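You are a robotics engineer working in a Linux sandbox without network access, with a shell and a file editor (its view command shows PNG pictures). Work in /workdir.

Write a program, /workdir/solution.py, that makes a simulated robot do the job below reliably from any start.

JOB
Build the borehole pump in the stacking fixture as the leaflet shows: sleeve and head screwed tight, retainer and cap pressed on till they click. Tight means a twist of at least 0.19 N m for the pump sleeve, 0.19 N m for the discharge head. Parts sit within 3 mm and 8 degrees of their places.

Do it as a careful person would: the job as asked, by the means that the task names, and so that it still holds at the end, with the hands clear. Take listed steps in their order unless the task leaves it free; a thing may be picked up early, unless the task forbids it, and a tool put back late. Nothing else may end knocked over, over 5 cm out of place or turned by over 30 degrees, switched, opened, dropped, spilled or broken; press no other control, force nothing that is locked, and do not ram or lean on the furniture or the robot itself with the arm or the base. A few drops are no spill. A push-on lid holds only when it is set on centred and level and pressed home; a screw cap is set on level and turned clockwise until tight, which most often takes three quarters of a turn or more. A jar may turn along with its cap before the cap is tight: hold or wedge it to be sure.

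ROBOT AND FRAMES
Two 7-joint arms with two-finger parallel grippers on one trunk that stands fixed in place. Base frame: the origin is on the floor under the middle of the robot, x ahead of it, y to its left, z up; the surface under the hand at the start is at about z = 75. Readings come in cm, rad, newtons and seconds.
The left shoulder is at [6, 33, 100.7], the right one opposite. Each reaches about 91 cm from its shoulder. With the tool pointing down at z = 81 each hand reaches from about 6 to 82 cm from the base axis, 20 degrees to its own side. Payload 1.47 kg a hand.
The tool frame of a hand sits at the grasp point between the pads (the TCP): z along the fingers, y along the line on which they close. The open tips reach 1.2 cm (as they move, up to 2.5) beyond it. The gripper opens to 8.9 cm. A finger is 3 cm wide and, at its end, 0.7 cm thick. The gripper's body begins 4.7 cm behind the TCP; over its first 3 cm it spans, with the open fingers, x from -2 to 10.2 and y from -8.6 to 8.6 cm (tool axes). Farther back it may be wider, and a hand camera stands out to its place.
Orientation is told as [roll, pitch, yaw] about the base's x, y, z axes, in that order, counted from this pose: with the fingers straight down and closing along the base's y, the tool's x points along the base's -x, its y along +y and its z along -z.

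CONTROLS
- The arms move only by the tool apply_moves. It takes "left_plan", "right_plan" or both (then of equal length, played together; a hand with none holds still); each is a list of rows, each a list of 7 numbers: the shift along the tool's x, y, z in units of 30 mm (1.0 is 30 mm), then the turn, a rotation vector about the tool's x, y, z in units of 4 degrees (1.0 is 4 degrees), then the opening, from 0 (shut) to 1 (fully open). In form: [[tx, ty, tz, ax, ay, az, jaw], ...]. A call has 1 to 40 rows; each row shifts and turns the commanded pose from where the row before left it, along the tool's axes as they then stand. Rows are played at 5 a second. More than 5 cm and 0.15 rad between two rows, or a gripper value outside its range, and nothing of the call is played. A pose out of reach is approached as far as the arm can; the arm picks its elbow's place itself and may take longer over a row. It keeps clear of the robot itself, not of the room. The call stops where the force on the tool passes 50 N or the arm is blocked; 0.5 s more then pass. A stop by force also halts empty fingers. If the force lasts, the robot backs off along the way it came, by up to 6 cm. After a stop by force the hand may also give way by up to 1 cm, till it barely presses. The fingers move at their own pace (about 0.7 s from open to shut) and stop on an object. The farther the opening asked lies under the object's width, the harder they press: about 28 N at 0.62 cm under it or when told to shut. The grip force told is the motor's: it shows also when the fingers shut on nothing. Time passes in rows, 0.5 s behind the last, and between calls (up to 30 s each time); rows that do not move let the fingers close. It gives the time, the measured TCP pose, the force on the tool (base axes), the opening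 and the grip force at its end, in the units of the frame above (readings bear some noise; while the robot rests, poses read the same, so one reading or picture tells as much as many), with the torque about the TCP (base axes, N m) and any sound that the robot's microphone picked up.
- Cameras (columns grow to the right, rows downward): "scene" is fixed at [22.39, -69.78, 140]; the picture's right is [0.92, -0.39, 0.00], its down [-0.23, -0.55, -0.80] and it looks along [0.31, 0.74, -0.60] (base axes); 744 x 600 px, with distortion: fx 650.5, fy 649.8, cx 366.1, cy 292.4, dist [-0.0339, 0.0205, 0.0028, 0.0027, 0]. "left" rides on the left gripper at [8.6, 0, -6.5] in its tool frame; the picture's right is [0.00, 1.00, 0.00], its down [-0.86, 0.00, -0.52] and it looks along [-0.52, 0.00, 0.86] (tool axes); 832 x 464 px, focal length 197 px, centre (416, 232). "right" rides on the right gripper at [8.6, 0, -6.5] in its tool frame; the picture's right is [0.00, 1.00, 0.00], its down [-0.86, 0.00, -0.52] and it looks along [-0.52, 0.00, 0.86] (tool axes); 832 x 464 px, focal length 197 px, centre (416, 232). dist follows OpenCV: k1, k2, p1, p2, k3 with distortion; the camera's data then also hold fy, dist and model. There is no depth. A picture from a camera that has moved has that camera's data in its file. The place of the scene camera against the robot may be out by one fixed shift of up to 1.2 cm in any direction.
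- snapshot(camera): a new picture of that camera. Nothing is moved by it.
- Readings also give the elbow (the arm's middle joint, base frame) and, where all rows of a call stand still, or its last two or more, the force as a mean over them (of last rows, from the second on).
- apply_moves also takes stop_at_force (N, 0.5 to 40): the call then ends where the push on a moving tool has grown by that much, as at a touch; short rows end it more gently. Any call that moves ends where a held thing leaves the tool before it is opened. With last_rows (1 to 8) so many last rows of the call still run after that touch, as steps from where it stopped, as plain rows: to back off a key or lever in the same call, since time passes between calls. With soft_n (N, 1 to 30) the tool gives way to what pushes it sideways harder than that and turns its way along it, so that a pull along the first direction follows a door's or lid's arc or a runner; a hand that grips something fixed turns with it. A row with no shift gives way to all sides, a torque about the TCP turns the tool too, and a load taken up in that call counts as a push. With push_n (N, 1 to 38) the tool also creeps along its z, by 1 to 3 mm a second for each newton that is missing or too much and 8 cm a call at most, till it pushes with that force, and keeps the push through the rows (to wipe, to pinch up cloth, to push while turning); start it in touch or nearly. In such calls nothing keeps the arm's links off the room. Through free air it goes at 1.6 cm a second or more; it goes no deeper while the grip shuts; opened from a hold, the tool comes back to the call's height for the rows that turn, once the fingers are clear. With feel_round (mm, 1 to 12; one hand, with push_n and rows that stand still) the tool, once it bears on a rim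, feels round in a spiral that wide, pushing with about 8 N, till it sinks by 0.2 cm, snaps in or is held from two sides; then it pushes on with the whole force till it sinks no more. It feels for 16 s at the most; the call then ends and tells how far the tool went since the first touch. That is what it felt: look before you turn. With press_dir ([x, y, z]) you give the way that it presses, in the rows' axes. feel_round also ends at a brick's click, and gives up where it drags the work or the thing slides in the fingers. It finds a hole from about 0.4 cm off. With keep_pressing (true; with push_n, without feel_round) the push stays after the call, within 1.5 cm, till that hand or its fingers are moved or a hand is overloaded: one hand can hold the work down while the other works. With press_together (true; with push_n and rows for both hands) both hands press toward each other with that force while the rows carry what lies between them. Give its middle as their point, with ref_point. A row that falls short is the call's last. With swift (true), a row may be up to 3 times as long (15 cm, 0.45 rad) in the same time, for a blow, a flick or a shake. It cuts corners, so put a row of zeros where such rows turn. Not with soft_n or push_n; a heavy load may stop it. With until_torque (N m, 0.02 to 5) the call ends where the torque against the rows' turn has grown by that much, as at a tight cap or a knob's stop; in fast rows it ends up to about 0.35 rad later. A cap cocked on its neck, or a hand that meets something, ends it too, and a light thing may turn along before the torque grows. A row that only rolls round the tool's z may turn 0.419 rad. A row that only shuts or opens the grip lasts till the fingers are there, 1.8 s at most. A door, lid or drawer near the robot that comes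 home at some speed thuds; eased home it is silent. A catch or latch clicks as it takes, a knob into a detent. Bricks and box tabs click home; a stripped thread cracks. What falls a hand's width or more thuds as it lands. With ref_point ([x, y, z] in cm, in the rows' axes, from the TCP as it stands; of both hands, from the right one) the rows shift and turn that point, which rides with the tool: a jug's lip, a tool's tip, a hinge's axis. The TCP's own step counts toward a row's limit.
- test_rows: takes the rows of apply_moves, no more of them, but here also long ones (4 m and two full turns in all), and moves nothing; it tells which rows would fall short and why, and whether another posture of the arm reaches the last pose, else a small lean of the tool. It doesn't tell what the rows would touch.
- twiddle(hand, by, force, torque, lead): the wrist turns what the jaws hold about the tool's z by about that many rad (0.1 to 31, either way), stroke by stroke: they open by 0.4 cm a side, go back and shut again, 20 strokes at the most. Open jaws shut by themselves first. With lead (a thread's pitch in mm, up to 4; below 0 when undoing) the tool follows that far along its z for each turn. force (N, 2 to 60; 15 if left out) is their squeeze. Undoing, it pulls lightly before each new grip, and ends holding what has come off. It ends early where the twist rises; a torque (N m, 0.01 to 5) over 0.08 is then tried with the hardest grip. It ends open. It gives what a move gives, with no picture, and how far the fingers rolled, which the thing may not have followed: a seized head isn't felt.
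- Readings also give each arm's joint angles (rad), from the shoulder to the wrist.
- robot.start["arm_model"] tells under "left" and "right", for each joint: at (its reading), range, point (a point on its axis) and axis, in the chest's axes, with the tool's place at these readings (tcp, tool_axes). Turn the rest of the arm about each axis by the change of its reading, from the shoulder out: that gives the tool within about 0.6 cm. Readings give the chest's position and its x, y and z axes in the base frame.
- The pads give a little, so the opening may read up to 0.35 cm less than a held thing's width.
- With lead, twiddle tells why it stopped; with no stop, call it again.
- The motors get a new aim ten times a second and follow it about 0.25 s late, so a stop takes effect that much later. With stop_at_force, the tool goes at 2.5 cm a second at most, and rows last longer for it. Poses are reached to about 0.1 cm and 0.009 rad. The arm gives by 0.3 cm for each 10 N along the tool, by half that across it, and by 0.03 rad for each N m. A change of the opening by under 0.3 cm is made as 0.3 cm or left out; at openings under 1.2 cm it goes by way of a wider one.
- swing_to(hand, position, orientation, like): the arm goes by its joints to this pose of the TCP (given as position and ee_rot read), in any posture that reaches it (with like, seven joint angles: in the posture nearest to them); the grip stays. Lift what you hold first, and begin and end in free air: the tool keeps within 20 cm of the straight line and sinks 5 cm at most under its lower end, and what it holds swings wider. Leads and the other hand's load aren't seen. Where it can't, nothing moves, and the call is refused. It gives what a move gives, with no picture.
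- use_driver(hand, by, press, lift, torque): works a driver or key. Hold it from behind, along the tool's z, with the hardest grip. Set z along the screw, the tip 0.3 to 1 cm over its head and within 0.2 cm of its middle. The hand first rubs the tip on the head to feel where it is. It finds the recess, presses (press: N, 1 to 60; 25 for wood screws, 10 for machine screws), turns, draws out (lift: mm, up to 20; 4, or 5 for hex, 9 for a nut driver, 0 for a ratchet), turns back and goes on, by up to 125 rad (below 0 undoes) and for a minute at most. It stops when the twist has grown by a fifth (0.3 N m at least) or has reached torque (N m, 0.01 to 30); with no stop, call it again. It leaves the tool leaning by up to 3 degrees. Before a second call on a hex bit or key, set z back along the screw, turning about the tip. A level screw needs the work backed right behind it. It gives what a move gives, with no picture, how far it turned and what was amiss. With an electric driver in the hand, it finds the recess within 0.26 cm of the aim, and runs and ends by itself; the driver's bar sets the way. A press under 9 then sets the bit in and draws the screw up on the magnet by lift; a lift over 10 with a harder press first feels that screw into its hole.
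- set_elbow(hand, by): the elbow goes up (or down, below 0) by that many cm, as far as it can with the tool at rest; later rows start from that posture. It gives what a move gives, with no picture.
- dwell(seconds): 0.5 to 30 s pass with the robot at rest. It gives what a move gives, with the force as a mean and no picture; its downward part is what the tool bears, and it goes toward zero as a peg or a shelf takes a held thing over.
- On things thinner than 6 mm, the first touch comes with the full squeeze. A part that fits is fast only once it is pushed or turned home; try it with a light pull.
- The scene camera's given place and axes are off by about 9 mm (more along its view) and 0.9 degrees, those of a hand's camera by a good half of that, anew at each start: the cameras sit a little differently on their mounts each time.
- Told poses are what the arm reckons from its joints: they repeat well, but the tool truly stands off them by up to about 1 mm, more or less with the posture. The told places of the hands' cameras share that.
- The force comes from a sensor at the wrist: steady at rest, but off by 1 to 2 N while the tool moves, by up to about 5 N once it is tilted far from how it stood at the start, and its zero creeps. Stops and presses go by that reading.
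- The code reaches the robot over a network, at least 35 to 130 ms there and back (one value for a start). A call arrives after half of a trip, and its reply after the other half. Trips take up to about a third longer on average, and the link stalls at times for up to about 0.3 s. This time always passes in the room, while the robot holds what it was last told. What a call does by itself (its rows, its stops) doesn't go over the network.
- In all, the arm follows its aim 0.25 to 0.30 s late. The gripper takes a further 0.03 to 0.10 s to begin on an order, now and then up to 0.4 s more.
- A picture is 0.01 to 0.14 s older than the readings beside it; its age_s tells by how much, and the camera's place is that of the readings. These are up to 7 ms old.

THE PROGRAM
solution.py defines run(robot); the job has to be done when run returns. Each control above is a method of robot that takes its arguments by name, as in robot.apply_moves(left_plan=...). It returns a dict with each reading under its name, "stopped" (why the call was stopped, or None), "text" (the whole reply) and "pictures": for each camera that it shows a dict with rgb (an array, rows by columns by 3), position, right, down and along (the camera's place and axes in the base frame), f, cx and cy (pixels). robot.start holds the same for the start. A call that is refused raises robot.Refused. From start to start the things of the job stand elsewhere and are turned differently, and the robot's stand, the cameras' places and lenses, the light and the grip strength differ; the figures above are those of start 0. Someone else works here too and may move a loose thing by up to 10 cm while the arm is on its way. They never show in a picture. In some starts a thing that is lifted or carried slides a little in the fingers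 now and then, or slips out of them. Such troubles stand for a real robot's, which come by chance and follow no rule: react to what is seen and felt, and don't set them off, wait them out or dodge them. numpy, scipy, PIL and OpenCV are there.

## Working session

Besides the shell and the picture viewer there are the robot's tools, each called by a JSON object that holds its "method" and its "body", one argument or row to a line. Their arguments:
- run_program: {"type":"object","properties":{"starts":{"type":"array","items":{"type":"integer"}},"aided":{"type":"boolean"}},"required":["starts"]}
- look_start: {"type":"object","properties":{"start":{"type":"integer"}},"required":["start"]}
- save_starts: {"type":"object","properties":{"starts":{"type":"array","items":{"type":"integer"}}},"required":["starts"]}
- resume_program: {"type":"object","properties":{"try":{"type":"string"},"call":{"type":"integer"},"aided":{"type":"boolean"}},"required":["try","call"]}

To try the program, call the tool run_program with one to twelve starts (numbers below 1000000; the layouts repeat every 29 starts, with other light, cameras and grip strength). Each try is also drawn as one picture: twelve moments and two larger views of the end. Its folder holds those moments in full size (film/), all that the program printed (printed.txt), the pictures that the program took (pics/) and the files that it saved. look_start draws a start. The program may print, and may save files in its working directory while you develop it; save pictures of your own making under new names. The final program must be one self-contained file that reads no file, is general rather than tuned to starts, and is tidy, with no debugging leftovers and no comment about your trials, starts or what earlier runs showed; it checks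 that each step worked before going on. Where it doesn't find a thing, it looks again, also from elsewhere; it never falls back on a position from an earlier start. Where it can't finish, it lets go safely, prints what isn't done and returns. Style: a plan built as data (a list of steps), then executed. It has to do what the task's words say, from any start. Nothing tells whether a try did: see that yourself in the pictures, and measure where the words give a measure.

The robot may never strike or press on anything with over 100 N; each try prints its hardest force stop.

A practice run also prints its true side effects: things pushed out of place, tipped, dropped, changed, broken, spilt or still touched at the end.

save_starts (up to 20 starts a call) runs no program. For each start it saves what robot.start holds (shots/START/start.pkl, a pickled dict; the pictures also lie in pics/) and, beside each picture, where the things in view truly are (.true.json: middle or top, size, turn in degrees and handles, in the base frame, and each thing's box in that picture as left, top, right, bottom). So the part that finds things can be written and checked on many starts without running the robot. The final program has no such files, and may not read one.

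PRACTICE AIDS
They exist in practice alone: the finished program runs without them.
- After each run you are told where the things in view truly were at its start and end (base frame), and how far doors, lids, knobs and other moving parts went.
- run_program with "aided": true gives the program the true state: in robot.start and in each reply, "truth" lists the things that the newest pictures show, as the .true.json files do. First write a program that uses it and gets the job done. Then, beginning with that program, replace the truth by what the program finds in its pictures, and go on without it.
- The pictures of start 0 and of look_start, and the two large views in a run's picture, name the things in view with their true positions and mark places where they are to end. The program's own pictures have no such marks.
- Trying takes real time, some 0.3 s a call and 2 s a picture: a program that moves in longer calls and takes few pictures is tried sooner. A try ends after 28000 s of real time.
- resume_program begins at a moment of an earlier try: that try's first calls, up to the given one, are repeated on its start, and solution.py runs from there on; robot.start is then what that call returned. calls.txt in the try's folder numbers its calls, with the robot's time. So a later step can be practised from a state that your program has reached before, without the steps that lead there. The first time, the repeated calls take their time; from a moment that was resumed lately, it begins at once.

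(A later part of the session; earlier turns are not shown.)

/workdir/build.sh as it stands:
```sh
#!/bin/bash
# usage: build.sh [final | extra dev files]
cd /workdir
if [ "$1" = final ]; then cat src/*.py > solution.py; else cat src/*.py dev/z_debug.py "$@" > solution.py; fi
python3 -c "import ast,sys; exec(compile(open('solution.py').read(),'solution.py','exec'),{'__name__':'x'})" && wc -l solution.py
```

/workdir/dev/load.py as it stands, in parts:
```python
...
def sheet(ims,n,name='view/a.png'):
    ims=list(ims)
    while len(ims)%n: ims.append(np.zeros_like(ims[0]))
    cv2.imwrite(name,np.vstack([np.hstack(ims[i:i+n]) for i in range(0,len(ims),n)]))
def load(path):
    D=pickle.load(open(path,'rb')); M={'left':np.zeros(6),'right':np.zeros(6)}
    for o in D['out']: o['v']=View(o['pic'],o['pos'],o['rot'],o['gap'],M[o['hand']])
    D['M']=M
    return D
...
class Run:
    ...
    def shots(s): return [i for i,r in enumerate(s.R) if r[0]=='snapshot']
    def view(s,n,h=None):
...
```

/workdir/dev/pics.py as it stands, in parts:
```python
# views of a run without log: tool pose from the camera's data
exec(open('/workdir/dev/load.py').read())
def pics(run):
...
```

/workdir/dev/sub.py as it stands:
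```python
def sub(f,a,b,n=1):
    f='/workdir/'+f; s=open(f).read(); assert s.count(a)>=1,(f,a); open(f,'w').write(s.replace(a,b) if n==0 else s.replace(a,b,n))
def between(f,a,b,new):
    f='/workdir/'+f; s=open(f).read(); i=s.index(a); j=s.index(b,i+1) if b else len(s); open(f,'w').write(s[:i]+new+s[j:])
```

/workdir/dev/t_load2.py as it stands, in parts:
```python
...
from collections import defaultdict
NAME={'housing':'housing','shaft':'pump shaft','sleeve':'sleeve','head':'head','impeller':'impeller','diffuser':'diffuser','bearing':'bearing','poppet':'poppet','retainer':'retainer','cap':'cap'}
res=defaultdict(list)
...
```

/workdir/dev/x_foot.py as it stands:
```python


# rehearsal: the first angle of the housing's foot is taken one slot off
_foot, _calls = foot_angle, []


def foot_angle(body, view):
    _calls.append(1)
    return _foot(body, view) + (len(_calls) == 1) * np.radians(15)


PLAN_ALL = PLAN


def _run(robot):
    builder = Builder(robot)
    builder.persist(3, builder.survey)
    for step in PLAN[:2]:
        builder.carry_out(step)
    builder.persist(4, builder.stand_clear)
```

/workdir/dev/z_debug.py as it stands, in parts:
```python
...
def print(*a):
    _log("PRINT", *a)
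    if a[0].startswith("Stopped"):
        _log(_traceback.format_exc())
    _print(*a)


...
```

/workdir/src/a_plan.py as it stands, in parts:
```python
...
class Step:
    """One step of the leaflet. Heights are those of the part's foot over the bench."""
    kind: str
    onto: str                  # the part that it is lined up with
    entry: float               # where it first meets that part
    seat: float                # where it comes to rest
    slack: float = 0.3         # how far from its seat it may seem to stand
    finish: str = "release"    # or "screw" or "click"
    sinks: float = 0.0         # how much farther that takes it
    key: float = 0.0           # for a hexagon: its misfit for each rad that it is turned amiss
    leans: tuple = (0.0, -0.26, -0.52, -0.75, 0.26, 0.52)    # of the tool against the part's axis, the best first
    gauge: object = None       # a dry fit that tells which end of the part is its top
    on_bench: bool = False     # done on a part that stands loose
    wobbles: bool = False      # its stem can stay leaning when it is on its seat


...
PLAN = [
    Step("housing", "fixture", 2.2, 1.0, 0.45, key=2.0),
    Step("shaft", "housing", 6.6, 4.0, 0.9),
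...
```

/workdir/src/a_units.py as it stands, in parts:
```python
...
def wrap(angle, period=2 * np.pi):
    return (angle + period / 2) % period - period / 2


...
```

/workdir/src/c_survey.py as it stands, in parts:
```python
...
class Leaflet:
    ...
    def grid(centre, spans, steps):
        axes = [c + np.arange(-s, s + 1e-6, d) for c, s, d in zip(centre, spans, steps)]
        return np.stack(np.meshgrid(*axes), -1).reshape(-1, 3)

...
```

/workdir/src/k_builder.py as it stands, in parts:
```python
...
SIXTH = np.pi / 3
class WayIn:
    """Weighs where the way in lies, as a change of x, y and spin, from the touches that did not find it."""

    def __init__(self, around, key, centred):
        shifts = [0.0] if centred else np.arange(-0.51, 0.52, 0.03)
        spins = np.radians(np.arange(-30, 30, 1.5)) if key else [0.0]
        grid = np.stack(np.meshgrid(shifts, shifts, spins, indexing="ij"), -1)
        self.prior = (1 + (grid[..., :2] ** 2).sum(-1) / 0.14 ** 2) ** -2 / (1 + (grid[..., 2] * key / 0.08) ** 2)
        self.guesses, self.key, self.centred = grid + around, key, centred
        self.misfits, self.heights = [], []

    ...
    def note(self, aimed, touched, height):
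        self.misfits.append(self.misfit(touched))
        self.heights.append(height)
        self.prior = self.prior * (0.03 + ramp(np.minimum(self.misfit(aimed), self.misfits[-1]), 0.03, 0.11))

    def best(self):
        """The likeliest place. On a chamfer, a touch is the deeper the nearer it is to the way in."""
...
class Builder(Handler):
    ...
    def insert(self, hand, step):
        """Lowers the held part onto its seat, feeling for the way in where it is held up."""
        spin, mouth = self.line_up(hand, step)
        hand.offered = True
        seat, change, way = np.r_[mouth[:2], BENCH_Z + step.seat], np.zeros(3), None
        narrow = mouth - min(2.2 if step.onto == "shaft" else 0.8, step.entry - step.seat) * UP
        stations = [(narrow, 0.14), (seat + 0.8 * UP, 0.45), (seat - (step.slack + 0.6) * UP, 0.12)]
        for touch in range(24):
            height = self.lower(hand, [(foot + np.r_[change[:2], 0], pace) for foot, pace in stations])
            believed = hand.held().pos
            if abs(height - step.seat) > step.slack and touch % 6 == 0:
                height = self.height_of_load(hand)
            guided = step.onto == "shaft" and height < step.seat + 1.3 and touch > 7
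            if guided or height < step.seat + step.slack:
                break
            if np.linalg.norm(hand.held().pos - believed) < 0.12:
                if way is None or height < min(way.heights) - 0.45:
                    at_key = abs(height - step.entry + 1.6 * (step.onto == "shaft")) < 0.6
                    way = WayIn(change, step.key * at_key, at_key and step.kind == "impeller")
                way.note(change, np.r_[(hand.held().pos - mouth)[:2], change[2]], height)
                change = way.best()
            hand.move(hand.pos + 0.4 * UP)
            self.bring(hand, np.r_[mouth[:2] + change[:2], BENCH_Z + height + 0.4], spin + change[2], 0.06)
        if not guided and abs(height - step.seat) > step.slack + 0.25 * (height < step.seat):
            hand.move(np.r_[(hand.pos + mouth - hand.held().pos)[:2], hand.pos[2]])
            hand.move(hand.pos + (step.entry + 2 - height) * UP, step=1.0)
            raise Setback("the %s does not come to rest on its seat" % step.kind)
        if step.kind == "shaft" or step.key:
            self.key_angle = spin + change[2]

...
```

```bash
cd /workdir && grep -n "lowered to\|PRINT\|foot_angle\|SET DOWN" runs/031_start113/log.txt | cut -c1-110 | head -34; echo; grep -v "    fit \|<apply_moves> touch" runs/031_start142/log.txt | awk '/BUILT housing/{p=1} p' | cut -c1-170 | head -70
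```

```text
8:[29 77s]     foot_angle 37.4
21:[44 99s]   lowered to 2.19 off axis [0.06, 0.05] F [0.2, -0.1, -2.2] gap 5.57
27:[50 105s]   lowered to 2.23 off axis [-0.02, 0.03] F [0.7, 0.0, -1.9] gap 5.57
29:[54 110s]   lowered to 2.19 off axis [-0.04, 0.04] F [0.3, -0.7, -2.1] gap 5.57
31:[59 116s]   lowered to 2.21 off axis [-0.03, 0.04] F [0.0, -0.4, -2.6] gap 5.57
33:[64 121s]   lowered to 2.26 off axis [-0.16, -0.07] F [0.0, 0.1, -1.2] gap 5.57
35:[68 126s]   lowered to 2.22 off axis [-0.06, 0.04] F [0.4, -0.4, -1.9] gap 5.57
37:[72 131s]   lowered to 2.22 off axis [-0.12, 0.08] F [0.0, -1.0, -2.4] gap 5.57
43:[77 137s]   lowered to 2.26 off axis [-0.09, 0.16] F [0.1, -0.3, -2.0] gap 5.57
45:[81 142s]   lowered to 2.16 off axis [-0.01, 0.05] F [0.5, 0.0, -2.2] gap 5.57
47:[86 147s]   lowered to 2.26 off axis [0.04, 0.16] F [-0.1, 0.1, -2.3] gap 5.53
49:[90 152s]   lowered to 2.21 off axis [-0.01, 0.04] F [-0.3, 1.0, -3.1] gap 5.53
51:[94 157s]   lowered to 2.24 off axis [0.12, -0.01] F [0.4, -0.4, -1.9] gap 5.53
53:[98 162s]   lowered to 2.19 off axis [-0.0, 0.05] F [0.2, 0.0, -2.2] gap 5.53
59:[104 168s]   lowered to 2.23 off axis [0.07, -0.11] F [0.0, 0.1, -2.1] gap 5.53
61:[109 174s]   lowered to 2.22 off axis [-0.07, 0.0] F [0.4, 0.1, -1.8] gap 5.53
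63:[114 180s]   lowered to 2.17 off axis [-0.05, 0.02] F [-0.3, -1.0, -2.2] gap 5.53
65:[119 186s]   lowered to 2.23 off axis [0.05, 0.09] F [0.0, -0.2, -1.8] gap 5.53
67:[124 192s]   lowered to 2.19 off axis [-0.15, 0.08] F [0.4, 0.0, -2.0] gap 5.53
69:[128 197s]   lowered to 2.24 off axis [-0.05, 0.21] F [0.4, 0.1, -2.1] gap 5.53
75:[133 203s]   lowered to 2.25 off axis [0.01, -0.07] F [0.6, -0.4, -1.7] gap 5.53
77:[137 208s]   lowered to 2.19 off axis [-0.05, 0.03] F [1.1, -0.4, -1.6] gap 5.53
79:[142 214s]   lowered to 2.24 off axis [0.13, -0.08] F [-0.4, 0.7, -1.8] gap 5.53
81:[146 219s]   lowered to 2.24 off axis [-0.22, 0.06] F [0.4, 0.2, -2.1] gap 5.53
83:[150 223s]   lowered to 2.24 off axis [0.14, 0.07] F [-0.2, 0.1, -2.4] gap 5.53
84:[155 228s] PRINT Setback: the housing does not come to rest on its seat.
90:[161 238s] SET DOWN housing [48.9, 20.1, 75.0] tilt 0 yaw 0
93:[163 241s]     foot_angle 42.5
106:[178 265s]   lowered to 1.03 off axis [-0.09, 0.06] F [0.1, -0.2, -2.0] gap 5.60
122:[195 292s]   lowered to 4.06 off axis [-0.07, -0.0] F [-0.4, 0.2, 0.4] gap 1.01

[200 288s] BUILT housing
[200 288s] choose left shaft [68.4, 12.0, 75.6] tilt 0 yaw 137 spin 165 lean 0.00 lower 0.0
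[206 298s]   closed gap 1.04 joints [0.1, 0.8, 0.3, 1.2, -0.2, 1.2, 0.2]
[209 302s]   <apply_moves> stopped in row 7 (left hand): the held thing left the tool F [0.3, 0.3, -0.3] T [-0.04, 0.05, -0.01]
[209 302s] PRINT Setback: the shaft slipped out of the fingers.
[216 312s] on seat: None
[216 312s] forget shaft [55.0, 2.1, 83.2] tilt 0 yaw -114 dropped True
[216 312s] recover -> False
[218 317s] suspects ['shaft [45.7, 19.8, 75.0] tilt 92 yaw -128', 'shaft [46.4, 19.7, 75.0] tilt 80 yaw -121', 'shaft [45.8, 19.0, 75.0] tilt 103 yaw -134', 'shaft [45.4,
[222 329s] examine n2 shaft [45.8, 19.7, 75.2] tilt 92 yaw -127 sup 0.65
[222 329s] choose left shaft [45.8, 19.7, 75.2] tilt 92 yaw -127 spin 180 lean -1.30 lower 0.0
[228 345s]   closed gap 1.16 joints [0.3, 0.2, 0.1, 2.5, -0.7, 0.5, -1.2]
[231 359s]   mouth-axis [0.0, -0.0, 6.6] joints [-1.2, -1.0, 1.9, 2.6, 0.2, -0.8, 0.9]
[236 372s]   lowered to 2.56 off axis [-0.06, 0.01] F [0.2, 0.0, -1.3] gap 1.16
[237 372s]   height 2.66
[239 375s] PRINT Setback: the shaft does not come to rest on its seat.
[243 384s]   <apply_moves> stopped in row 15 (left hand): touch F [-0.5, -0.1, 0.2] T [0.02, 0.02, 0.01]
[243 384s]   bench touch at -0.48 True
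[245 388s] SET DOWN shaft [48.9, 24.3, 75.0] tilt 0 yaw 0
[245 388s] choose left shaft [48.9, 24.3, 75.0] tilt 0 yaw 0 spin 0 lean 0.00 lower 0.0
[247 391s] forget shaft [48.9, 24.3, 75.0] tilt 0 yaw 0 dropped False
[247 391s] search ['shaft'] -> []
[247 391s] PRINT Setback: the shaft has been moved.
[249 396s] search ['shaft'] -> []
[251 398s] search ['shaft'] -> []
[253 402s] search ['shaft'] -> []
[255 406s] search ['shaft'] -> []
[257 408s] search ['shaft'] -> []
[260 416s] search ['shaft'] -> []
[262 420s] search ['shaft'] -> []
[264 422s] search ['shaft'] -> []
[266 425s] search ['shaft'] -> []
[266 425s] suspects ['shaft [46.6, 22.3, 75.0] tilt 92 yaw -152', 'shaft [46.7, 22.0, 75.0] tilt 92 yaw 32', 'shaft [46.7, 22.1, 75.0] tilt 80 yaw 33', 'shaft [68.1, 12.2
[271 465s] examine n2 shaft [46.7, 22.1, 75.0] tilt 92 yaw -152 sup 0.61
[271 465s] choose left shaft [46.7, 22.1, 75.0] tilt 92 yaw -152 spin 180 lean -1.30 lower 0.0
[277 482s]   closed gap 1.16 joints [-0.4, 0.1, 0.7, 2.6, -1.0, 0.4, -1.5]
[280 495s]   mouth-axis [0.01, -0.04, 6.6] joints [-1.4, -0.7, 2.2, 2.5, 0.5, -0.9, 0.5]
[285 507s]   <apply_moves> stopped in row 29 (left hand): touch F [-0.2, 0.1, -0.1] T [0.02, 0.04, -0.01]
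[285 507s]   lowered to 3.63 off axis [0.09, -0.1] F [-0.2, 0.1, -0.1] gap 1.16
[288 510s] BUILT shaft
[289 515s] cpu 91 s, peak 411 MB
```

View /workdir/runs/031_start142/film.png

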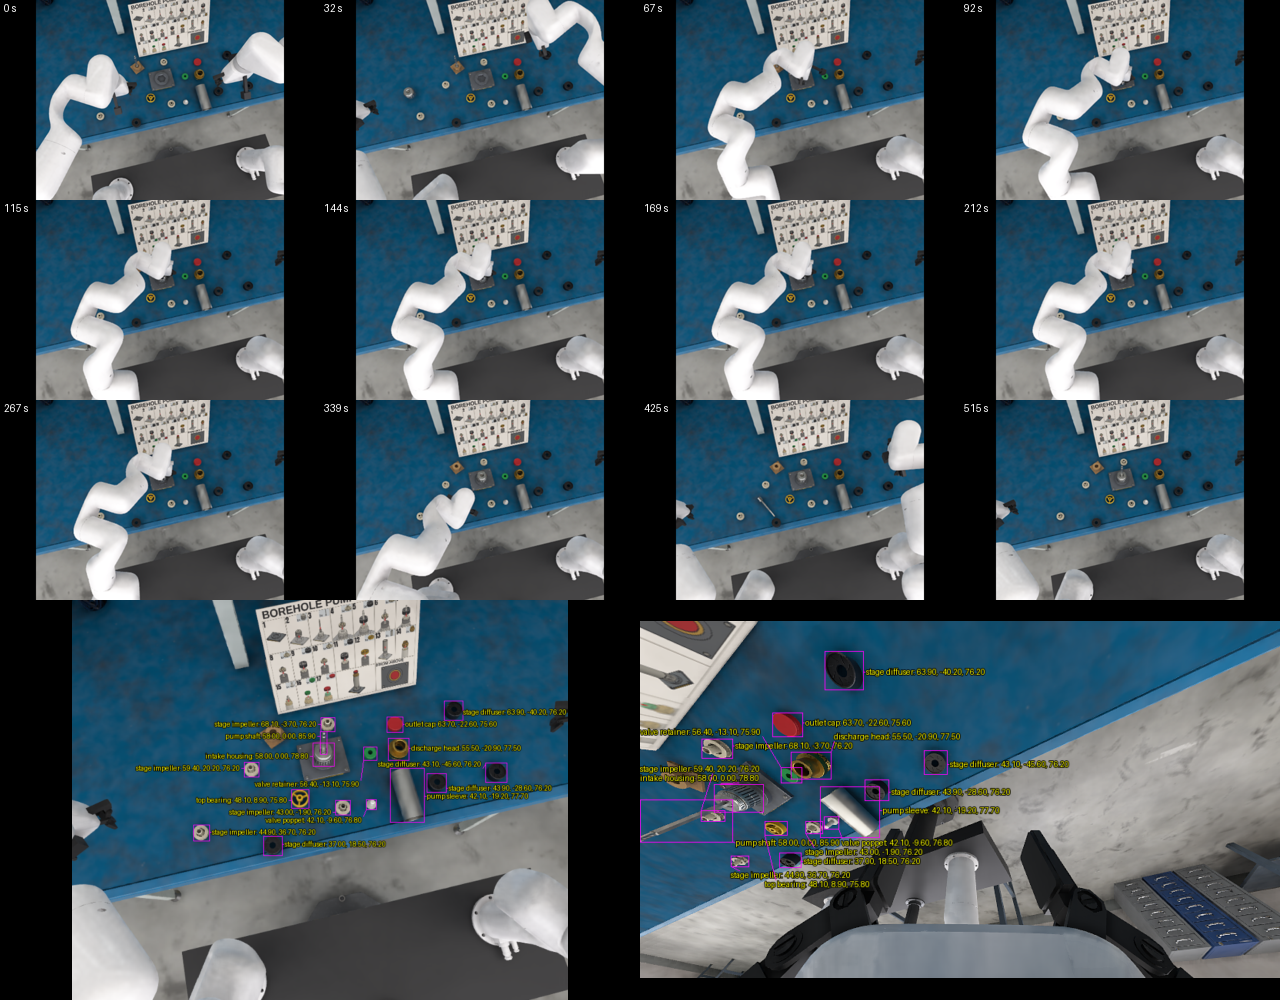

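```bash
cd /workdir && grep -n "fit shaft" runs/031_start142/log.txt | awk -F'[][]' '$2+0>=222 && $2+0<=290' | cut -c1-140 | head -40; cat > /tmp/a.py <<'E'
exec(open('/workdir/dev/load.py').read())
r=Run('031_start142'); ims=[]
for n in [n for n in r.shots() if 219<=n<=243 or 268<=n<=281]:
    v=r.view(n); im=cv2.resize(v.rgb[::-1,::-1,::-1],None,fx=0.58,fy=0.58,interpolation=cv2.INTER_AREA).copy(); cv2.putText(im,str(n),(3,14),0,0.5,(0,255,255),1); ims.append(im)
    print(n,[(t['centre'],t['yaw'],t['tilt']) for t in (v.truth or []) if t['name']=='pump shaft'])
sheet(ims,3)
E
python3 /tmp/a.py; grep -n "def examine" -A32 src/g_bench.py
```

```text
136:[224 339s]     fit shaft r7 sup 0.58 at [49.99, 25.22, 76.11] d [0.05, -0.01, -0.11] tilt [-35.3, -45.1]
137:[224 339s]     fit shaft r7 sup 0.42 at [50.44, 24.67, 76.2] d [-0.03, -0.13, -0.02] tilt [-39.0, -41.9]
138:[224 339s]     fit shaft r7 sup 0.44 at [49.05, 25.39, 76.19] d [-0.32, -0.23, -0.03] tilt [-29.7, -49.0]
139:[227 343s]     fit shaft r4 sup 0.90 at [49.85, 25.11, 76.14] d [-0.14, -0.11, -0.08] tilt [-35.1, -45.3]
140:[227 343s]     fit shaft r4 sup 0.31 at [50.26, 24.78, 76.2] d [-0.25, 0.0, -0.03] tilt [-39.0, -41.9]
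141:[227 343s]     fit shaft r4 sup 0.33 at [49.64, 25.29, 76.13] d [0.21, -0.34, -0.09] tilt [-31.5, -47.8]
143:[231 359s]     fit shaft r3 sup 0.55 at [54.64, 1.09, 83.18] d [-0.02, -0.04, -0.04] tilt [-0.0, -0.0]
144:[231 359s]     fit shaft r3 sup 0.60 at [54.66, 1.15, 82.75] d [-0.0, 0.02, -0.02] tilt [-0.3, -0.0]
145:[231 359s]     fit shaft r14 sup 0.64 at [55.22, 0.93, 83.14] d [0.56, -0.2, -0.08] tilt [-0.1, -0.3]
149:[237 372s]     fit shaft r3 sup 0.42 at [57.93, 0.27, 77.66] d [-0.02, 0.09, 0.11] tilt [0.7, -0.2]
150:[237 372s]     fit shaft r3 sup 0.52 at [58.0, 0.22, 75.41] d [0.06, 0.03, 0.1] tilt [0.3, -0.1]
151:[237 372s]     fit shaft r14 sup 0.41 at [57.97, 0.22, 77.25] d [0.03, 0.03, -0.31] tilt [-0.4, 0.1]
154:[241 378s]     fit shaft r3 sup 0.24 at [48.92, 24.26, 79.05] d [0.0, 0.03, 0.03] tilt [0.4, 0.1]
155:[241 378s]     fit shaft r3 sup 0.23 at [48.93, 24.25, 78.04] d [0.01, 0.03, 0.07] tilt [0.3, 0.1]
156:[241 378s]     fit shaft r14 sup 0.23 at [47.67, 23.55, 78.89] d [-1.25, -0.68, -0.13] tilt [2.7, 1.7]
161:[247 391s]     fit shaft r3 sup 0.18 at [48.96, 24.22, 75.0] d [0.07, -0.07, 0.0] tilt [0.0, 0.0]
177:[273 475s]     fit shaft r7 sup 0.68 at [52.87, 25.44, 75.98] d [0.1, 0.04, -0.01] tilt [-50.4, -27.2]
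178:[273 475s]     fit shaft r7 sup 0.46 at [52.96, 25.26, 75.97] d [-0.11, 0.48, -0.02] tilt [-52.3, -23.3]
179:[273 475s]     fit shaft r7 sup 0.54 at [52.43, 25.95, 75.97] d [0.01, -0.04, -0.01] tilt [-47.9, -31.4]
180:[276 480s]     fit shaft r4 sup 0.81 at [53.05, 25.51, 76.02] d [0.18, 0.06, 0.04] tilt [-50.4, -27.1]
181:[276 480s]     fit shaft r4 sup 0.38 at [53.07, 25.09, 75.95] d [-0.1, 0.27, -0.03] tilt [-52.7, -22.4]
182:[276 480s]     fit shaft r4 sup 0.32 at [52.69, 25.75, 75.96] d [0.18, -0.28, -0.03] tilt [-47.9, -31.4]
184:[280 495s]     fit shaft r3 sup 0.84 at [54.66, 1.23, 83.1] d [0.03, 0.03, -0.06] tilt [-0.3, 0.0]
185:[280 495s]     fit shaft r3 sup 0.68 at [54.76, 1.21, 82.74] d [0.13, 0.01, 0.02] tilt [-0.4, 0.1]
186:[280 495s]     fit shaft r14 sup 0.80 at [54.75, 1.21, 83.55] d [0.11, 0.0, 0.38] tilt [-0.9, 0.2]
191:[288 510s]     fit shaft r5 sup 0.78 at [57.92, 0.25, 79.02] d [-0.07, 0.07, 0.02] tilt [0.0, -0.6]
220 [([45.8, 19.7, 75.7], 138.0, 92)]
222 [([45.8, 19.7, 75.7], 138.0, 92)]
224 [([45.8, 19.7, 75.7], 138.0, 92)]
227 [([45.8, 19.7, 75.7], 138.0, 92)]
231 [([56.2, 0.7, 90.2], -44.0, 22)]
237 [([59.6, -0.3, 84.7], -44.0, 25)]
241 [([50.5, 25.0, 86.0], 0.0, 26)]
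269 [([46.7, 22.0, 75.7], -62.0, 92)]
271 [([46.7, 22.0, 75.7], -62.0, 92)]
273 [([46.7, 22.0, 75.7], -62.0, 92)]
276 [([46.7, 22.0, 75.7], -62.0, 92)]
280 [([54.7, 1.2, 90.4], 77.0, 0)]
152:    def examine(self, part, views):
153-        """How a fallen part lies, from near views. Returns it with the share of edges borne out."""
154-        finder, blockers = self.finder(views, part.middle, 4, part.kind), self.blockers(part)
155-        flat = [guess for _, guess in self.judged(self.fallen(finder, part.kind, 1) + [(1, part)], views, 8)]
156-        flat = sorted(flat, key=lambda guess: -evidence(guess, views, blockers))[:3]
157-        leaning = [fit(guess, views, (0.3, 0.3, 0.4, 0.2, 0.2, 0.2), 6, blockers, pivot=guess.middle)[0]
158-                   for guess in flat]
159-        best = max(flat + leaning, key=lambda guess: evidence(guess, views, blockers) - 25 * (guess in leaning))
160-        return self.sight(Part.resting(best.kind, best.spot, best.tilt, best.yaw), views, 0.2, 2)
161-
162-    def vacant(self, part):
163-        """Whether no known thing is in this part's place."""
164-        taken = np.vstack([self.fixed[self.fixed[:, 2] < BENCH_Z + 3]] + [p.surface() for p in self.others()])
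165-        return np.linalg.norm(taken[:, :2] - part.middle[:2], axis=1).min() > 0.6 * part.size.radius + 0.2
166-
167-    def overlaps(self, part):
168-        """Whether this part would reach deep into the stack."""
169-        cuts = part.size.sections
170-        return any(np.linalg.norm(self.stack() - part.world(z * UP), axis=1).min() < 0.4 * r - 0.3 for r, z in cuts)
171-
172-    def refresh(self, view):
173-        """Notes which loose parts have left their places, wholly or in part, and looks for them nearby."""
174-        for part in list(self.loose):
175-            body = self.block if self.in_block(part) else part
176-            pixels, mask = view.project(body.middle + 0.8 * (body.surface() - body.middle)), view.free_mask(4).copy()
177-            for mirror in [other for other in self.blockers(part) if other.kind in ("sleeve", "housing")]:
178-                view.paint(mask, mirror.hulls()[0], 0, 3)
179-            seen = view.sample(mask, pixels) > 0.99
180-            if seen.mean() < 0.6 or np.linalg.norm(part.pos - view.camera()[0]) > 45:
181-                continue
182-            bare, count = view.sample(view.colour("bench"), pixels)[seen].mean(), len(self.loose)
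183-            if bare > 0.25 and self.sight(part, [view], reach=3)[1] < (0.3 if part.kind == "sleeve" else 0.6):
184-                self.forget(part)
```

View /workdir/view/a.png

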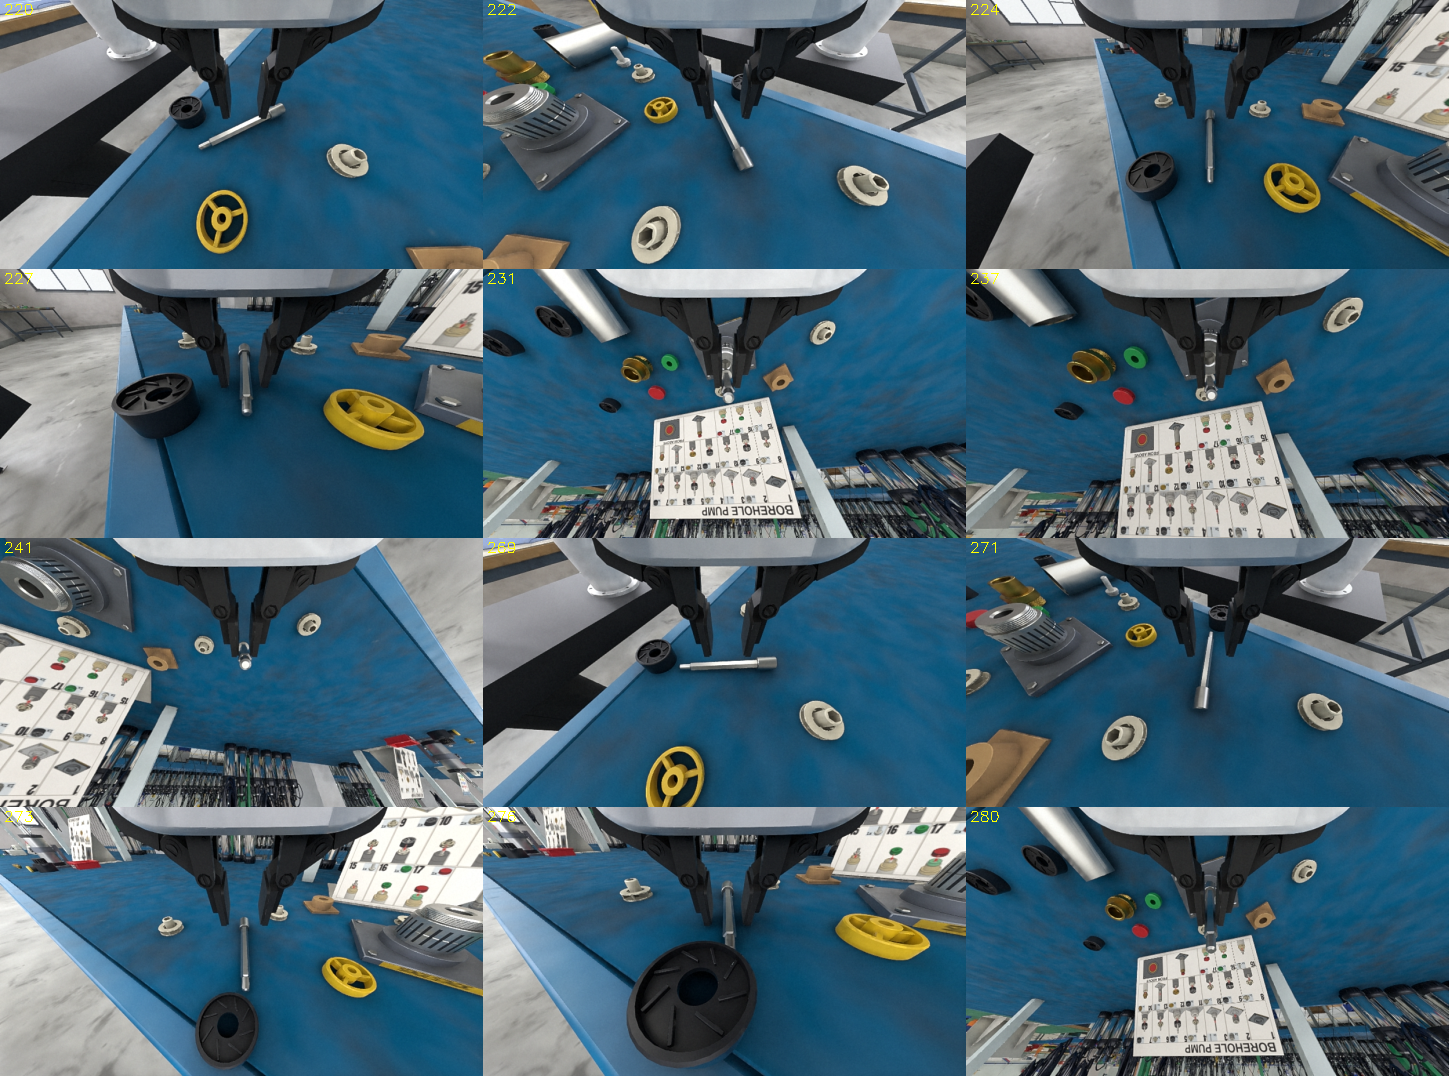

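```bash
cd /workdir && cat > /tmp/e.py <<'E'
exec(open('/workdir/dev/sub.py').read())
sub('src/a_plan.py','''    leans: tuple =''','''    misread: float = 0.0       # the angle by which that hexagon may be mistaken
    leans: tuple =''')
sub('src/a_plan.py','''0.45, key=2.0),''','''0.45, key=2.0, misread=np.radians(15)),''')
sub('src/k_builder.py','''    def __init__(self, around, key, centred):''','''    def __init__(self, around, key, misread, centred):''')
sub('src/k_builder.py','''        self.prior = (1 + (grid[..., :2] ** 2).sum(-1) / 0.14 ** 2) ** -2 / (1 + (grid[..., 2] * key / 0.08) ** 2)
''','''        self.prior = (1 + (grid[..., :2] ** 2).sum(-1) / 0.14 ** 2) ** -2 \\
            * sum(share / (1 + (wrap(grid[..., 2] - count * misread, SIXTH) * key / 0.08) ** 2)
                  for count, share in ((0, 1.0), (-1, 0.3), (1, 0.3), (2, 0.15)))
''')
sub('src/k_builder.py','''way = WayIn(change, step.key * at_key, at_key''','''way = WayIn(change, step.key * at_key, step.misread, at_key''')
E
python3 /tmp/e.py; cat > /tmp/a.py <<'E'
exec(open('/workdir/dev/load.py').read())
w=WayIn(np.zeros(3),2.0,np.radians(15),False); c=np.zeros(3); rng=np.random.default_rng(1)
for i in range(14):
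    w.note(c,c+np.r_[rng.normal(0,.04,2),0],2.21+rng.normal(0,.03)); c=w.best(); print(np.round(c[:2],2),round(np.degrees(c[2]),1),end='; ')
E
python3 /tmp/a.py; sed -i 's/PLAN\[:2\]/PLAN[:1]/; s/np.radians(15)/np.radians(15) * (1 if body.pos[1] > 30 else -1)/' dev/x_foot.py; ./build.sh dev/x_foot.py
```

```text
[-0.03 -0.06] 0.0; [ 0.06 -0.06] 0.0; [0. 0.] 15.0; [0. 0.] -15.0; [0. 0.] -30.0; [0. 0.] -4.5; [0. 0.] 4.5; [-0.03  0.06] -1.5; [0.09 0.03] 0.0; [0.03 0.  ] -10.5; [-0.06  0.06] 1.5; [0.06 0.03] -16.5; [ 0.   -0.12] 1.5; [ 0.   -0.03] 9.0; 2338 solution.py
```

{"method": "run_program", "body": {
  "starts": [142,54,143],
  "aided": true
}}

```text
start 142: the program ran to its end; ended at 148 s after 78 calls; force stops 0; side effects: none; picture: runs/032_start142/film.png
truly, at the start (base frame, cm): intake housing middle [58.3, 40.0, 77.8], turned -68.0 degrees; pump shaft middle [68.4, 11.8, 82.5], turned -65.0 degrees; stage impeller middle [43.0, -1.9, 76.2], turned -103.0 degrees; stage diffuser middle [37.0, 18.5, 76.2], turned -173.0 degrees; stage impeller middle [44.9, 36.7, 76.2], turned 93.0 degrees; stage diffuser middle [63.9, -40.2, 76.2], turned 171.0 degrees; stage impeller middle [68.1, -3.7, 76.2], turned -158.0 degrees; stage diffuser middle [43.1, -45.6, 76.2], turned -95.0 degrees; stage impeller middle [59.4, 20.2, 76.2], turned 104.0 degrees; stage diffuser middle [43.9, -28.6, 76.2], turned 83.0 degrees; top bearing middle [48.7, 8.2, 75.8], turned 166.0 degrees; valve poppet middle [42.1, -9.6, 76.8], turned -164.0 degrees; pump sleeve middle [42.1, -19.2, 77.7], turned 0.0 degrees; discharge head middle [55.5, -20.9, 77.5], turned -115.0 degrees; valve retainer middle [56.4, -13.1, 75.9], turned 140.0 degrees;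 outlet cap middle [63.7, -22.6, 75.6], turned -23.0 degrees
truly, at the end (base frame, cm): intake housing middle [58.0, 0.1, 78.8], turned -90.0 degrees; pump shaft middle [68.4, 11.8, 82.5], turned -65.0 degrees; stage impeller middle [43.0, -1.9, 76.2], turned -103.0 degrees; stage diffuser middle [37.0, 18.5, 76.2], turned -173.0 degrees; stage impeller middle [44.9, 36.7, 76.2], turned 93.0 degrees; stage diffuser middle [63.9, -40.2, 76.2], turned 171.0 degrees; stage impeller middle [68.1, -3.7, 76.2], turned -158.0 degrees; stage diffuser middle [43.1, -45.6, 76.2], turned -95.0 degrees; stage impeller middle [59.4, 20.2, 76.2], turned 104.0 degrees; stage diffuser middle [43.9, -28.6, 76.2], turned 83.0 degrees; top bearing middle [48.7, 8.2, 75.8], turned 166.0 degrees; valve poppet middle [42.1, -9.6, 76.8], turned -164.0 degrees; pump sleeve middle [42.1, -19.2, 77.7], turned 0.0 degrees; discharge head middle [55.5, -20.9, 77.5], turned -115.0 degrees; valve retainer middle [56.4, -13.1, 75.9], turned 140.0 degrees; outlet cap middle [63.7, -22.6, 75.6], turned -23.0 degrees

start 54: the program ran to its end; ended at 151 s after 74 calls; force stops 0; side effects: none; picture: runs/032_start54/film.png
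truly, at the start (base frame, cm): intake housing middle [30.6, 23.1, 77.8], turned 118.0 degrees; pump shaft middle [44.9, 30.2, 82.5], turned -74.0 degrees; stage impeller middle [44.5, 38.6, 76.2], turned -32.0 degrees; stage diffuser middle [27.6, -29.8, 76.2], turned 52.0 degrees; stage impeller middle [23.7, 32.4, 76.2], turned -17.0 degrees; stage diffuser middle [32.6, 0.9, 76.2], turned -16.0 degrees; stage impeller middle [30.3, 43.4, 76.2], turned 159.0 degrees; stage diffuser middle [24.2, 7.8, 76.2], turned -161.0 degrees; stage impeller middle [30.3, 33.7, 76.2], turned -87.0 degrees; stage diffuser middle [33.6, 12.1, 76.2], turned 49.0 degrees; top bearing middle [54.5, 43.7, 75.8], turned 11.0 degrees; valve poppet middle [49.9, -16.7, 76.8], turned -168.0 degrees; pump sleeve middle [42.7, -30.8, 77.7], turned -46.0 degrees; discharge head middle [42.1, -5.6, 77.5], turned 76.0 degrees; valve retainer middle [41.9, -16.1, 75.9], turned -163.0 degrees; outlet cap middle [31.2, -10.0, 75.6], turned -134.0 degrees
truly, at the end (base frame, cm): intake housing middle [43.0, 10.0, 78.8], turned 90.0 degrees; pump shaft middle [44.9, 30.2, 82.5], turned -74.0 degrees; stage impeller middle [44.5, 38.6, 76.2], turned -32.0 degrees; stage diffuser middle [27.6, -29.8, 76.2], turned 52.0 degrees; stage impeller middle [23.7, 32.4, 76.2], turned -17.0 degrees; stage diffuser middle [32.6, 0.9, 76.2], turned -16.0 degrees; stage impeller middle [30.3, 43.4, 76.2], turned 159.0 degrees; stage diffuser middle [24.2, 7.8, 76.2], turned -161.0 degrees; stage impeller middle [30.3, 33.7, 76.2], turned -87.0 degrees; stage diffuser middle [33.6, 12.1, 76.2], turned 49.0 degrees; top bearing middle [54.5, 43.7, 75.8], turned 11.0 degrees; valve poppet middle [49.9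, -16.7, 76.8], turned -168.0 degrees; pump sleeve middle [42.7, -30.8, 77.7], turned -46.0 degrees; discharge head middle [42.1, -5.6, 77.5], turned 76.0 degrees; valve retainer middle [41.9, -16.1, 75.9], turned -163.0 degrees; outlet cap middle [31.2, -10.0, 75.6], turned -134.0 degrees

start 143: the program ran to its end; ended at 190 s after 110 calls; force stops 0; side effects: none; picture: runs/032_start143/film.png
truly, at the start (base frame, cm): intake housing middle [72.5, 38.0, 77.8], turned 87.0 degrees; pump shaft middle [70.6, 27.5, 82.5], turned -87.0 degrees; stage impeller middle [61.6, 21.1, 76.2], turned 40.0 degrees; stage diffuser middle [52.1, -7.8, 76.2], turned -179.0 degrees; stage impeller middle [59.9, 31.8, 76.2], turned 138.0 degrees; stage diffuser middle [46.7, 9.5, 76.2], turned -106.0 degrees; stage impeller middle [48.0, 18.5, 76.2], turned -98.0 degrees; stage diffuser middle [50.7, 30.0, 76.2], turned 70.0 degrees; stage impeller middle [54.5, 9.0, 76.2], turned -113.0 degrees; stage diffuser middle [45.1, -0.1, 76.2], turned -138.0 degrees; top bearing middle [71.2, 51.8, 75.8], turned 127.0 degrees; valve poppet middle [54.0, -0.3, 76.8], turned -32.0 degrees; pump sleeve middle [68.4, -11.2, 77.7], turned 121.0 degrees; discharge head middle [64.7, -30.2, 77.5], turned 180.0 degrees; valve retainer middle [73.7, -23.6, 75.9], turned 2.0 degrees; outlet cap middle [47.2, -14.9, 75.6], turned -154.0 degrees
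truly, at the end (base frame, cm): intake housing middle [63.0, 10.0, 78.8], turned 90.0 degrees; pump shaft middle [70.6, 27.5, 82.5], turned -87.0 degrees; stage impeller middle [61.6, 21.1, 76.2], turned 40.0 degrees; stage diffuser middle [52.1, -7.8, 76.2], turned -179.0 degrees; stage impeller middle [59.9, 31.8, 76.2], turned 138.0 degrees; stage diffuser middle [46.7, 9.5, 76.2], turned -106.0 degrees; stage impeller middle [48.0, 18.5, 76.2], turned -98.0 degrees; stage diffuser middle [50.7, 30.0, 76.2], turned 70.0 degrees; stage impeller middle [54.5, 9.0, 76.2], turned -113.0 degrees; stage diffuser middle [45.1, -0.1, 76.2], turned -138.0 degrees; top bearing middle [71.2, 51.8, 75.8], turned 127.0 degrees; valve poppet middle [54.0, -0.3, 76.8], turned -32.0 degrees; pump sleeve middle [68.4, -11.2, 77.7], turned 121.0 degrees; discharge head middle [64.7, -30.2, 77.5], turned 180.0 degrees; valve retainer middle [73.7, -23.6, 75.9], turned 2.0 degrees; outlet cap middle [47.2, -14.9, 75.6], turned -154.0 degrees
```

```bash
cd /workdir && for s in 142 54 143; do grep "lowered to\|PRINT\|foot_angle\|SET DOWN" runs/032_start$s/log.txt | cut -c1-70 | head -16; echo; done
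```

```text
[29 81s]     foot_angle 22.5
[42 100s]   lowered to 2.21 off axis [0.03, -0.02] F [-0.1, -0.3, -3.0
[46 105s]   lowered to 2.32 off axis [0.18, -0.05] F [-0.1, 0.1, -2.4]
[49 109s]   lowered to 2.20 off axis [-0.05, -0.02] F [-0.1, -1.0, -2.
[52 112s]   lowered to 2.18 off axis [-0.03, -0.03] F [0.1, -0.1, -2.7
[57 118s]   lowered to 2.31 off axis [0.13, 0.0] F [0.2, -0.1, -2.8] g
[60 122s]   lowered to 2.19 off axis [-0.05, -0.05] F [0.5, -0.3, -2.7
[64 127s]   lowered to 2.20 off axis [-0.03, -0.02] F [-0.5, -0.9, -3.
[69 132s]   lowered to 2.03 off axis [0.02, -0.04] F [-1.1, 0.1, -2.9]
[74 140s]   lowered to 1.14 off axis [-0.04, 0.0] F [-0.4, -1.5, -2.8]

[29 87s]     foot_angle 27.5
[44 109s]   lowered to 2.23 off axis [0.01, -0.02] F [-0.8, 0.1, -3.0]
[49 115s]   lowered to 2.26 off axis [0.06, 0.03] F [-1.0, -0.1, -3.6]
[53 119s]   lowered to 2.22 off axis [0.01, 0.02] F [-0.2, 0.8, -2.4] 
[57 124s]   lowered to 2.22 off axis [-0.0, 0.04] F [-0.3, -0.6, -3.4]
[61 129s]   lowered to 2.34 off axis [0.13, 0.05] F [0.1, 0.3, -2.4] g
[66 136s]   lowered to 2.19 off axis [0.03, 0.04] F [0.0, -0.2, -2.8] 
[70 143s]   lowered to 1.13 off axis [0.04, 0.02] F [-0.3, 0.1, -2.6] 

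[28 82s]     foot_angle -2.5
[43 106s]   lowered to 2.30 off axis [-0.05, 0.01] F [-0.4, 0.2, -2.8]
[48 112s]   lowered to 2.22 off axis [0.07, -0.0] F [-0.2, 0.1, -2.6] 
[53 118s]   lowered to 2.15 off axis [-0.04, 0.02] F [0.4, 0.1, -2.5] 
[58 124s]   lowered to 2.21 off axis [0.05, 0.14] F [0.2, -0.1, -2.1] 
[62 128s]   lowered to 2.13 off axis [-0.01, 0.0] F [-0.4, 0.1, -2.7] 
[67 134s]   lowered to 2.01 off axis [-0.02, 0.04] F [-0.9, -0.5, -3.2
[71 139s]   lowered to 2.04 off axis [0.05, 0.06] F [-0.9, 0.1, -3.4] 
[76 145s]   lowered to 2.03 off axis [-0.05, -0.01] F [-0.9, 1.1, -3.5
[79 149s]   lowered to 1.96 off axis [-0.09, 0.0] F [-0.3, 0.5, -2.8] 
[83 154s]   lowered to 1.96 off axis [-0.07, 0.03] F [-0.9, 0.2, -3.5]
[88 159s]   lowered to 1.93 off axis [-0.07, 0.01] F [-0.2, -0.3, -2.8
[91 163s]   lowered to 2.00 off axis [-0.04, -0.03] F [-0.7, 0.8, -3.3
[94 167s]   lowered to 2.00 off axis [-0.07, 0.01] F [1.5, 0.0, -2.0] 
[99 172s]   lowered to 2.01 off axis [-0.01, 0.06] F [-0.6, -0.6, -2.7
[102 176s]   lowered to 1.95 off axis [-0.08, 0.01] F [0.5, -0.5, -2.5
```

```bash
cd /workdir; cat > /tmp/a.py <<'E'
exec(open('/workdir/dev/load.py').read())
for run in ('032_start143','032_start142','032_start54'):
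    r=Run(run); print(run,[l[-60:] for l in r.log if 'calib' in l][-1])
    out=[]
    for l in r.log:
        m=re.match(r'\[(\d+) .*lowered to (\S+) off axis (\[.*?\])',l)
        if m:
            q=r.R[int(m[1])][2]; h='left' if 'left_plan' in r.R[int(m[1])][1] else 'right'
            out.append('%s %s %.1f'%(m[2],m[3],np.degrees(q[h+'_ee_rot'][2])))
    print(' | '.join(out))
E
python3 /tmp/a.py
```

```text
032_start143 .006, 0.001] fixture [63.06, 10.08, 75.0] yaw 0.002 sup 0.87
2.30 [-0.05, 0.01] 167.6 | 2.22 [0.07, -0.0] 167.5 | 2.15 [-0.04, 0.02] 167.6 | 2.21 [0.05, 0.14] 167.5 | 2.13 [-0.01, 0.0] 170.3 | 2.01 [-0.02, 0.04] -177.3 | 2.04 [0.05, 0.06] -177.3 | 2.03 [-0.05, -0.01] -179.0 | 1.96 [-0.09, 0.0] -175.7 | 1.96 [-0.07, 0.03] -174.3 | 1.93 [-0.07, 0.01] -175.8 | 2.00 [-0.04, -0.03] -175.8 | 2.00 [-0.07, 0.01] -177.2 | 2.01 [-0.01, 0.06] -176.0 | 1.95 [-0.08, 0.01] -176.0 | 1.03 [-0.04, 0.04] -173.0
032_start142 0.008, 0.001] fixture [57.98, 0.18, 75.0] yaw 0.003 sup 0.85
2.21 [0.03, -0.02] 158.1 | 2.32 [0.18, -0.05] 158.1 | 2.20 [-0.05, -0.02] 158.1 | 2.18 [-0.03, -0.03] 159.3 | 2.31 [0.13, 0.0] 154.7 | 2.19 [-0.05, -0.05] 160.8 | 2.20 [-0.03, -0.02] 159.3 | 2.03 [0.02, -0.04] 172.9 | 1.14 [-0.04, 0.0] 172.9
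032_start54 .006, 0.002] fixture [42.94, 10.01, 75.0] yaw 0.000 sup 0.82
2.23 [0.01, -0.02] -132.6 | 2.26 [0.06, 0.03] -132.6 | 2.22 [0.01, 0.02] -132.6 | 2.22 [-0.0, 0.04] -132.6 | 2.34 [0.13, 0.05] -117.5 | 2.19 [0.03, 0.04] -135.6 | 1.13 [0.04, 0.02] -147.4
```

```bash
cd /workdir && ./build.sh final && awk 'length>120' solution.py | head -3; cp solution.py /tmp/final_v3.py; python3 - <<'E'
import ast,re
src=open('solution.py').read()
t=ast.parse(src)
names={n.name for n in ast.walk(t) if isinstance(n,(ast.FunctionDef,ast.ClassDef))}
for n in t.body:
    if isinstance(n,ast.Assign):
        names|={x.id for x in ast.walk(n.targets[0]) if isinstance(x,ast.Name)}
print([n for n in sorted(names) if len(re.findall(r'\b'+re.escape(n)+r'\b',src))<2], re.findall(r'open\(|pickle|truth|rehears',src))
E
```

```text
2174 solution.py
[] []
```

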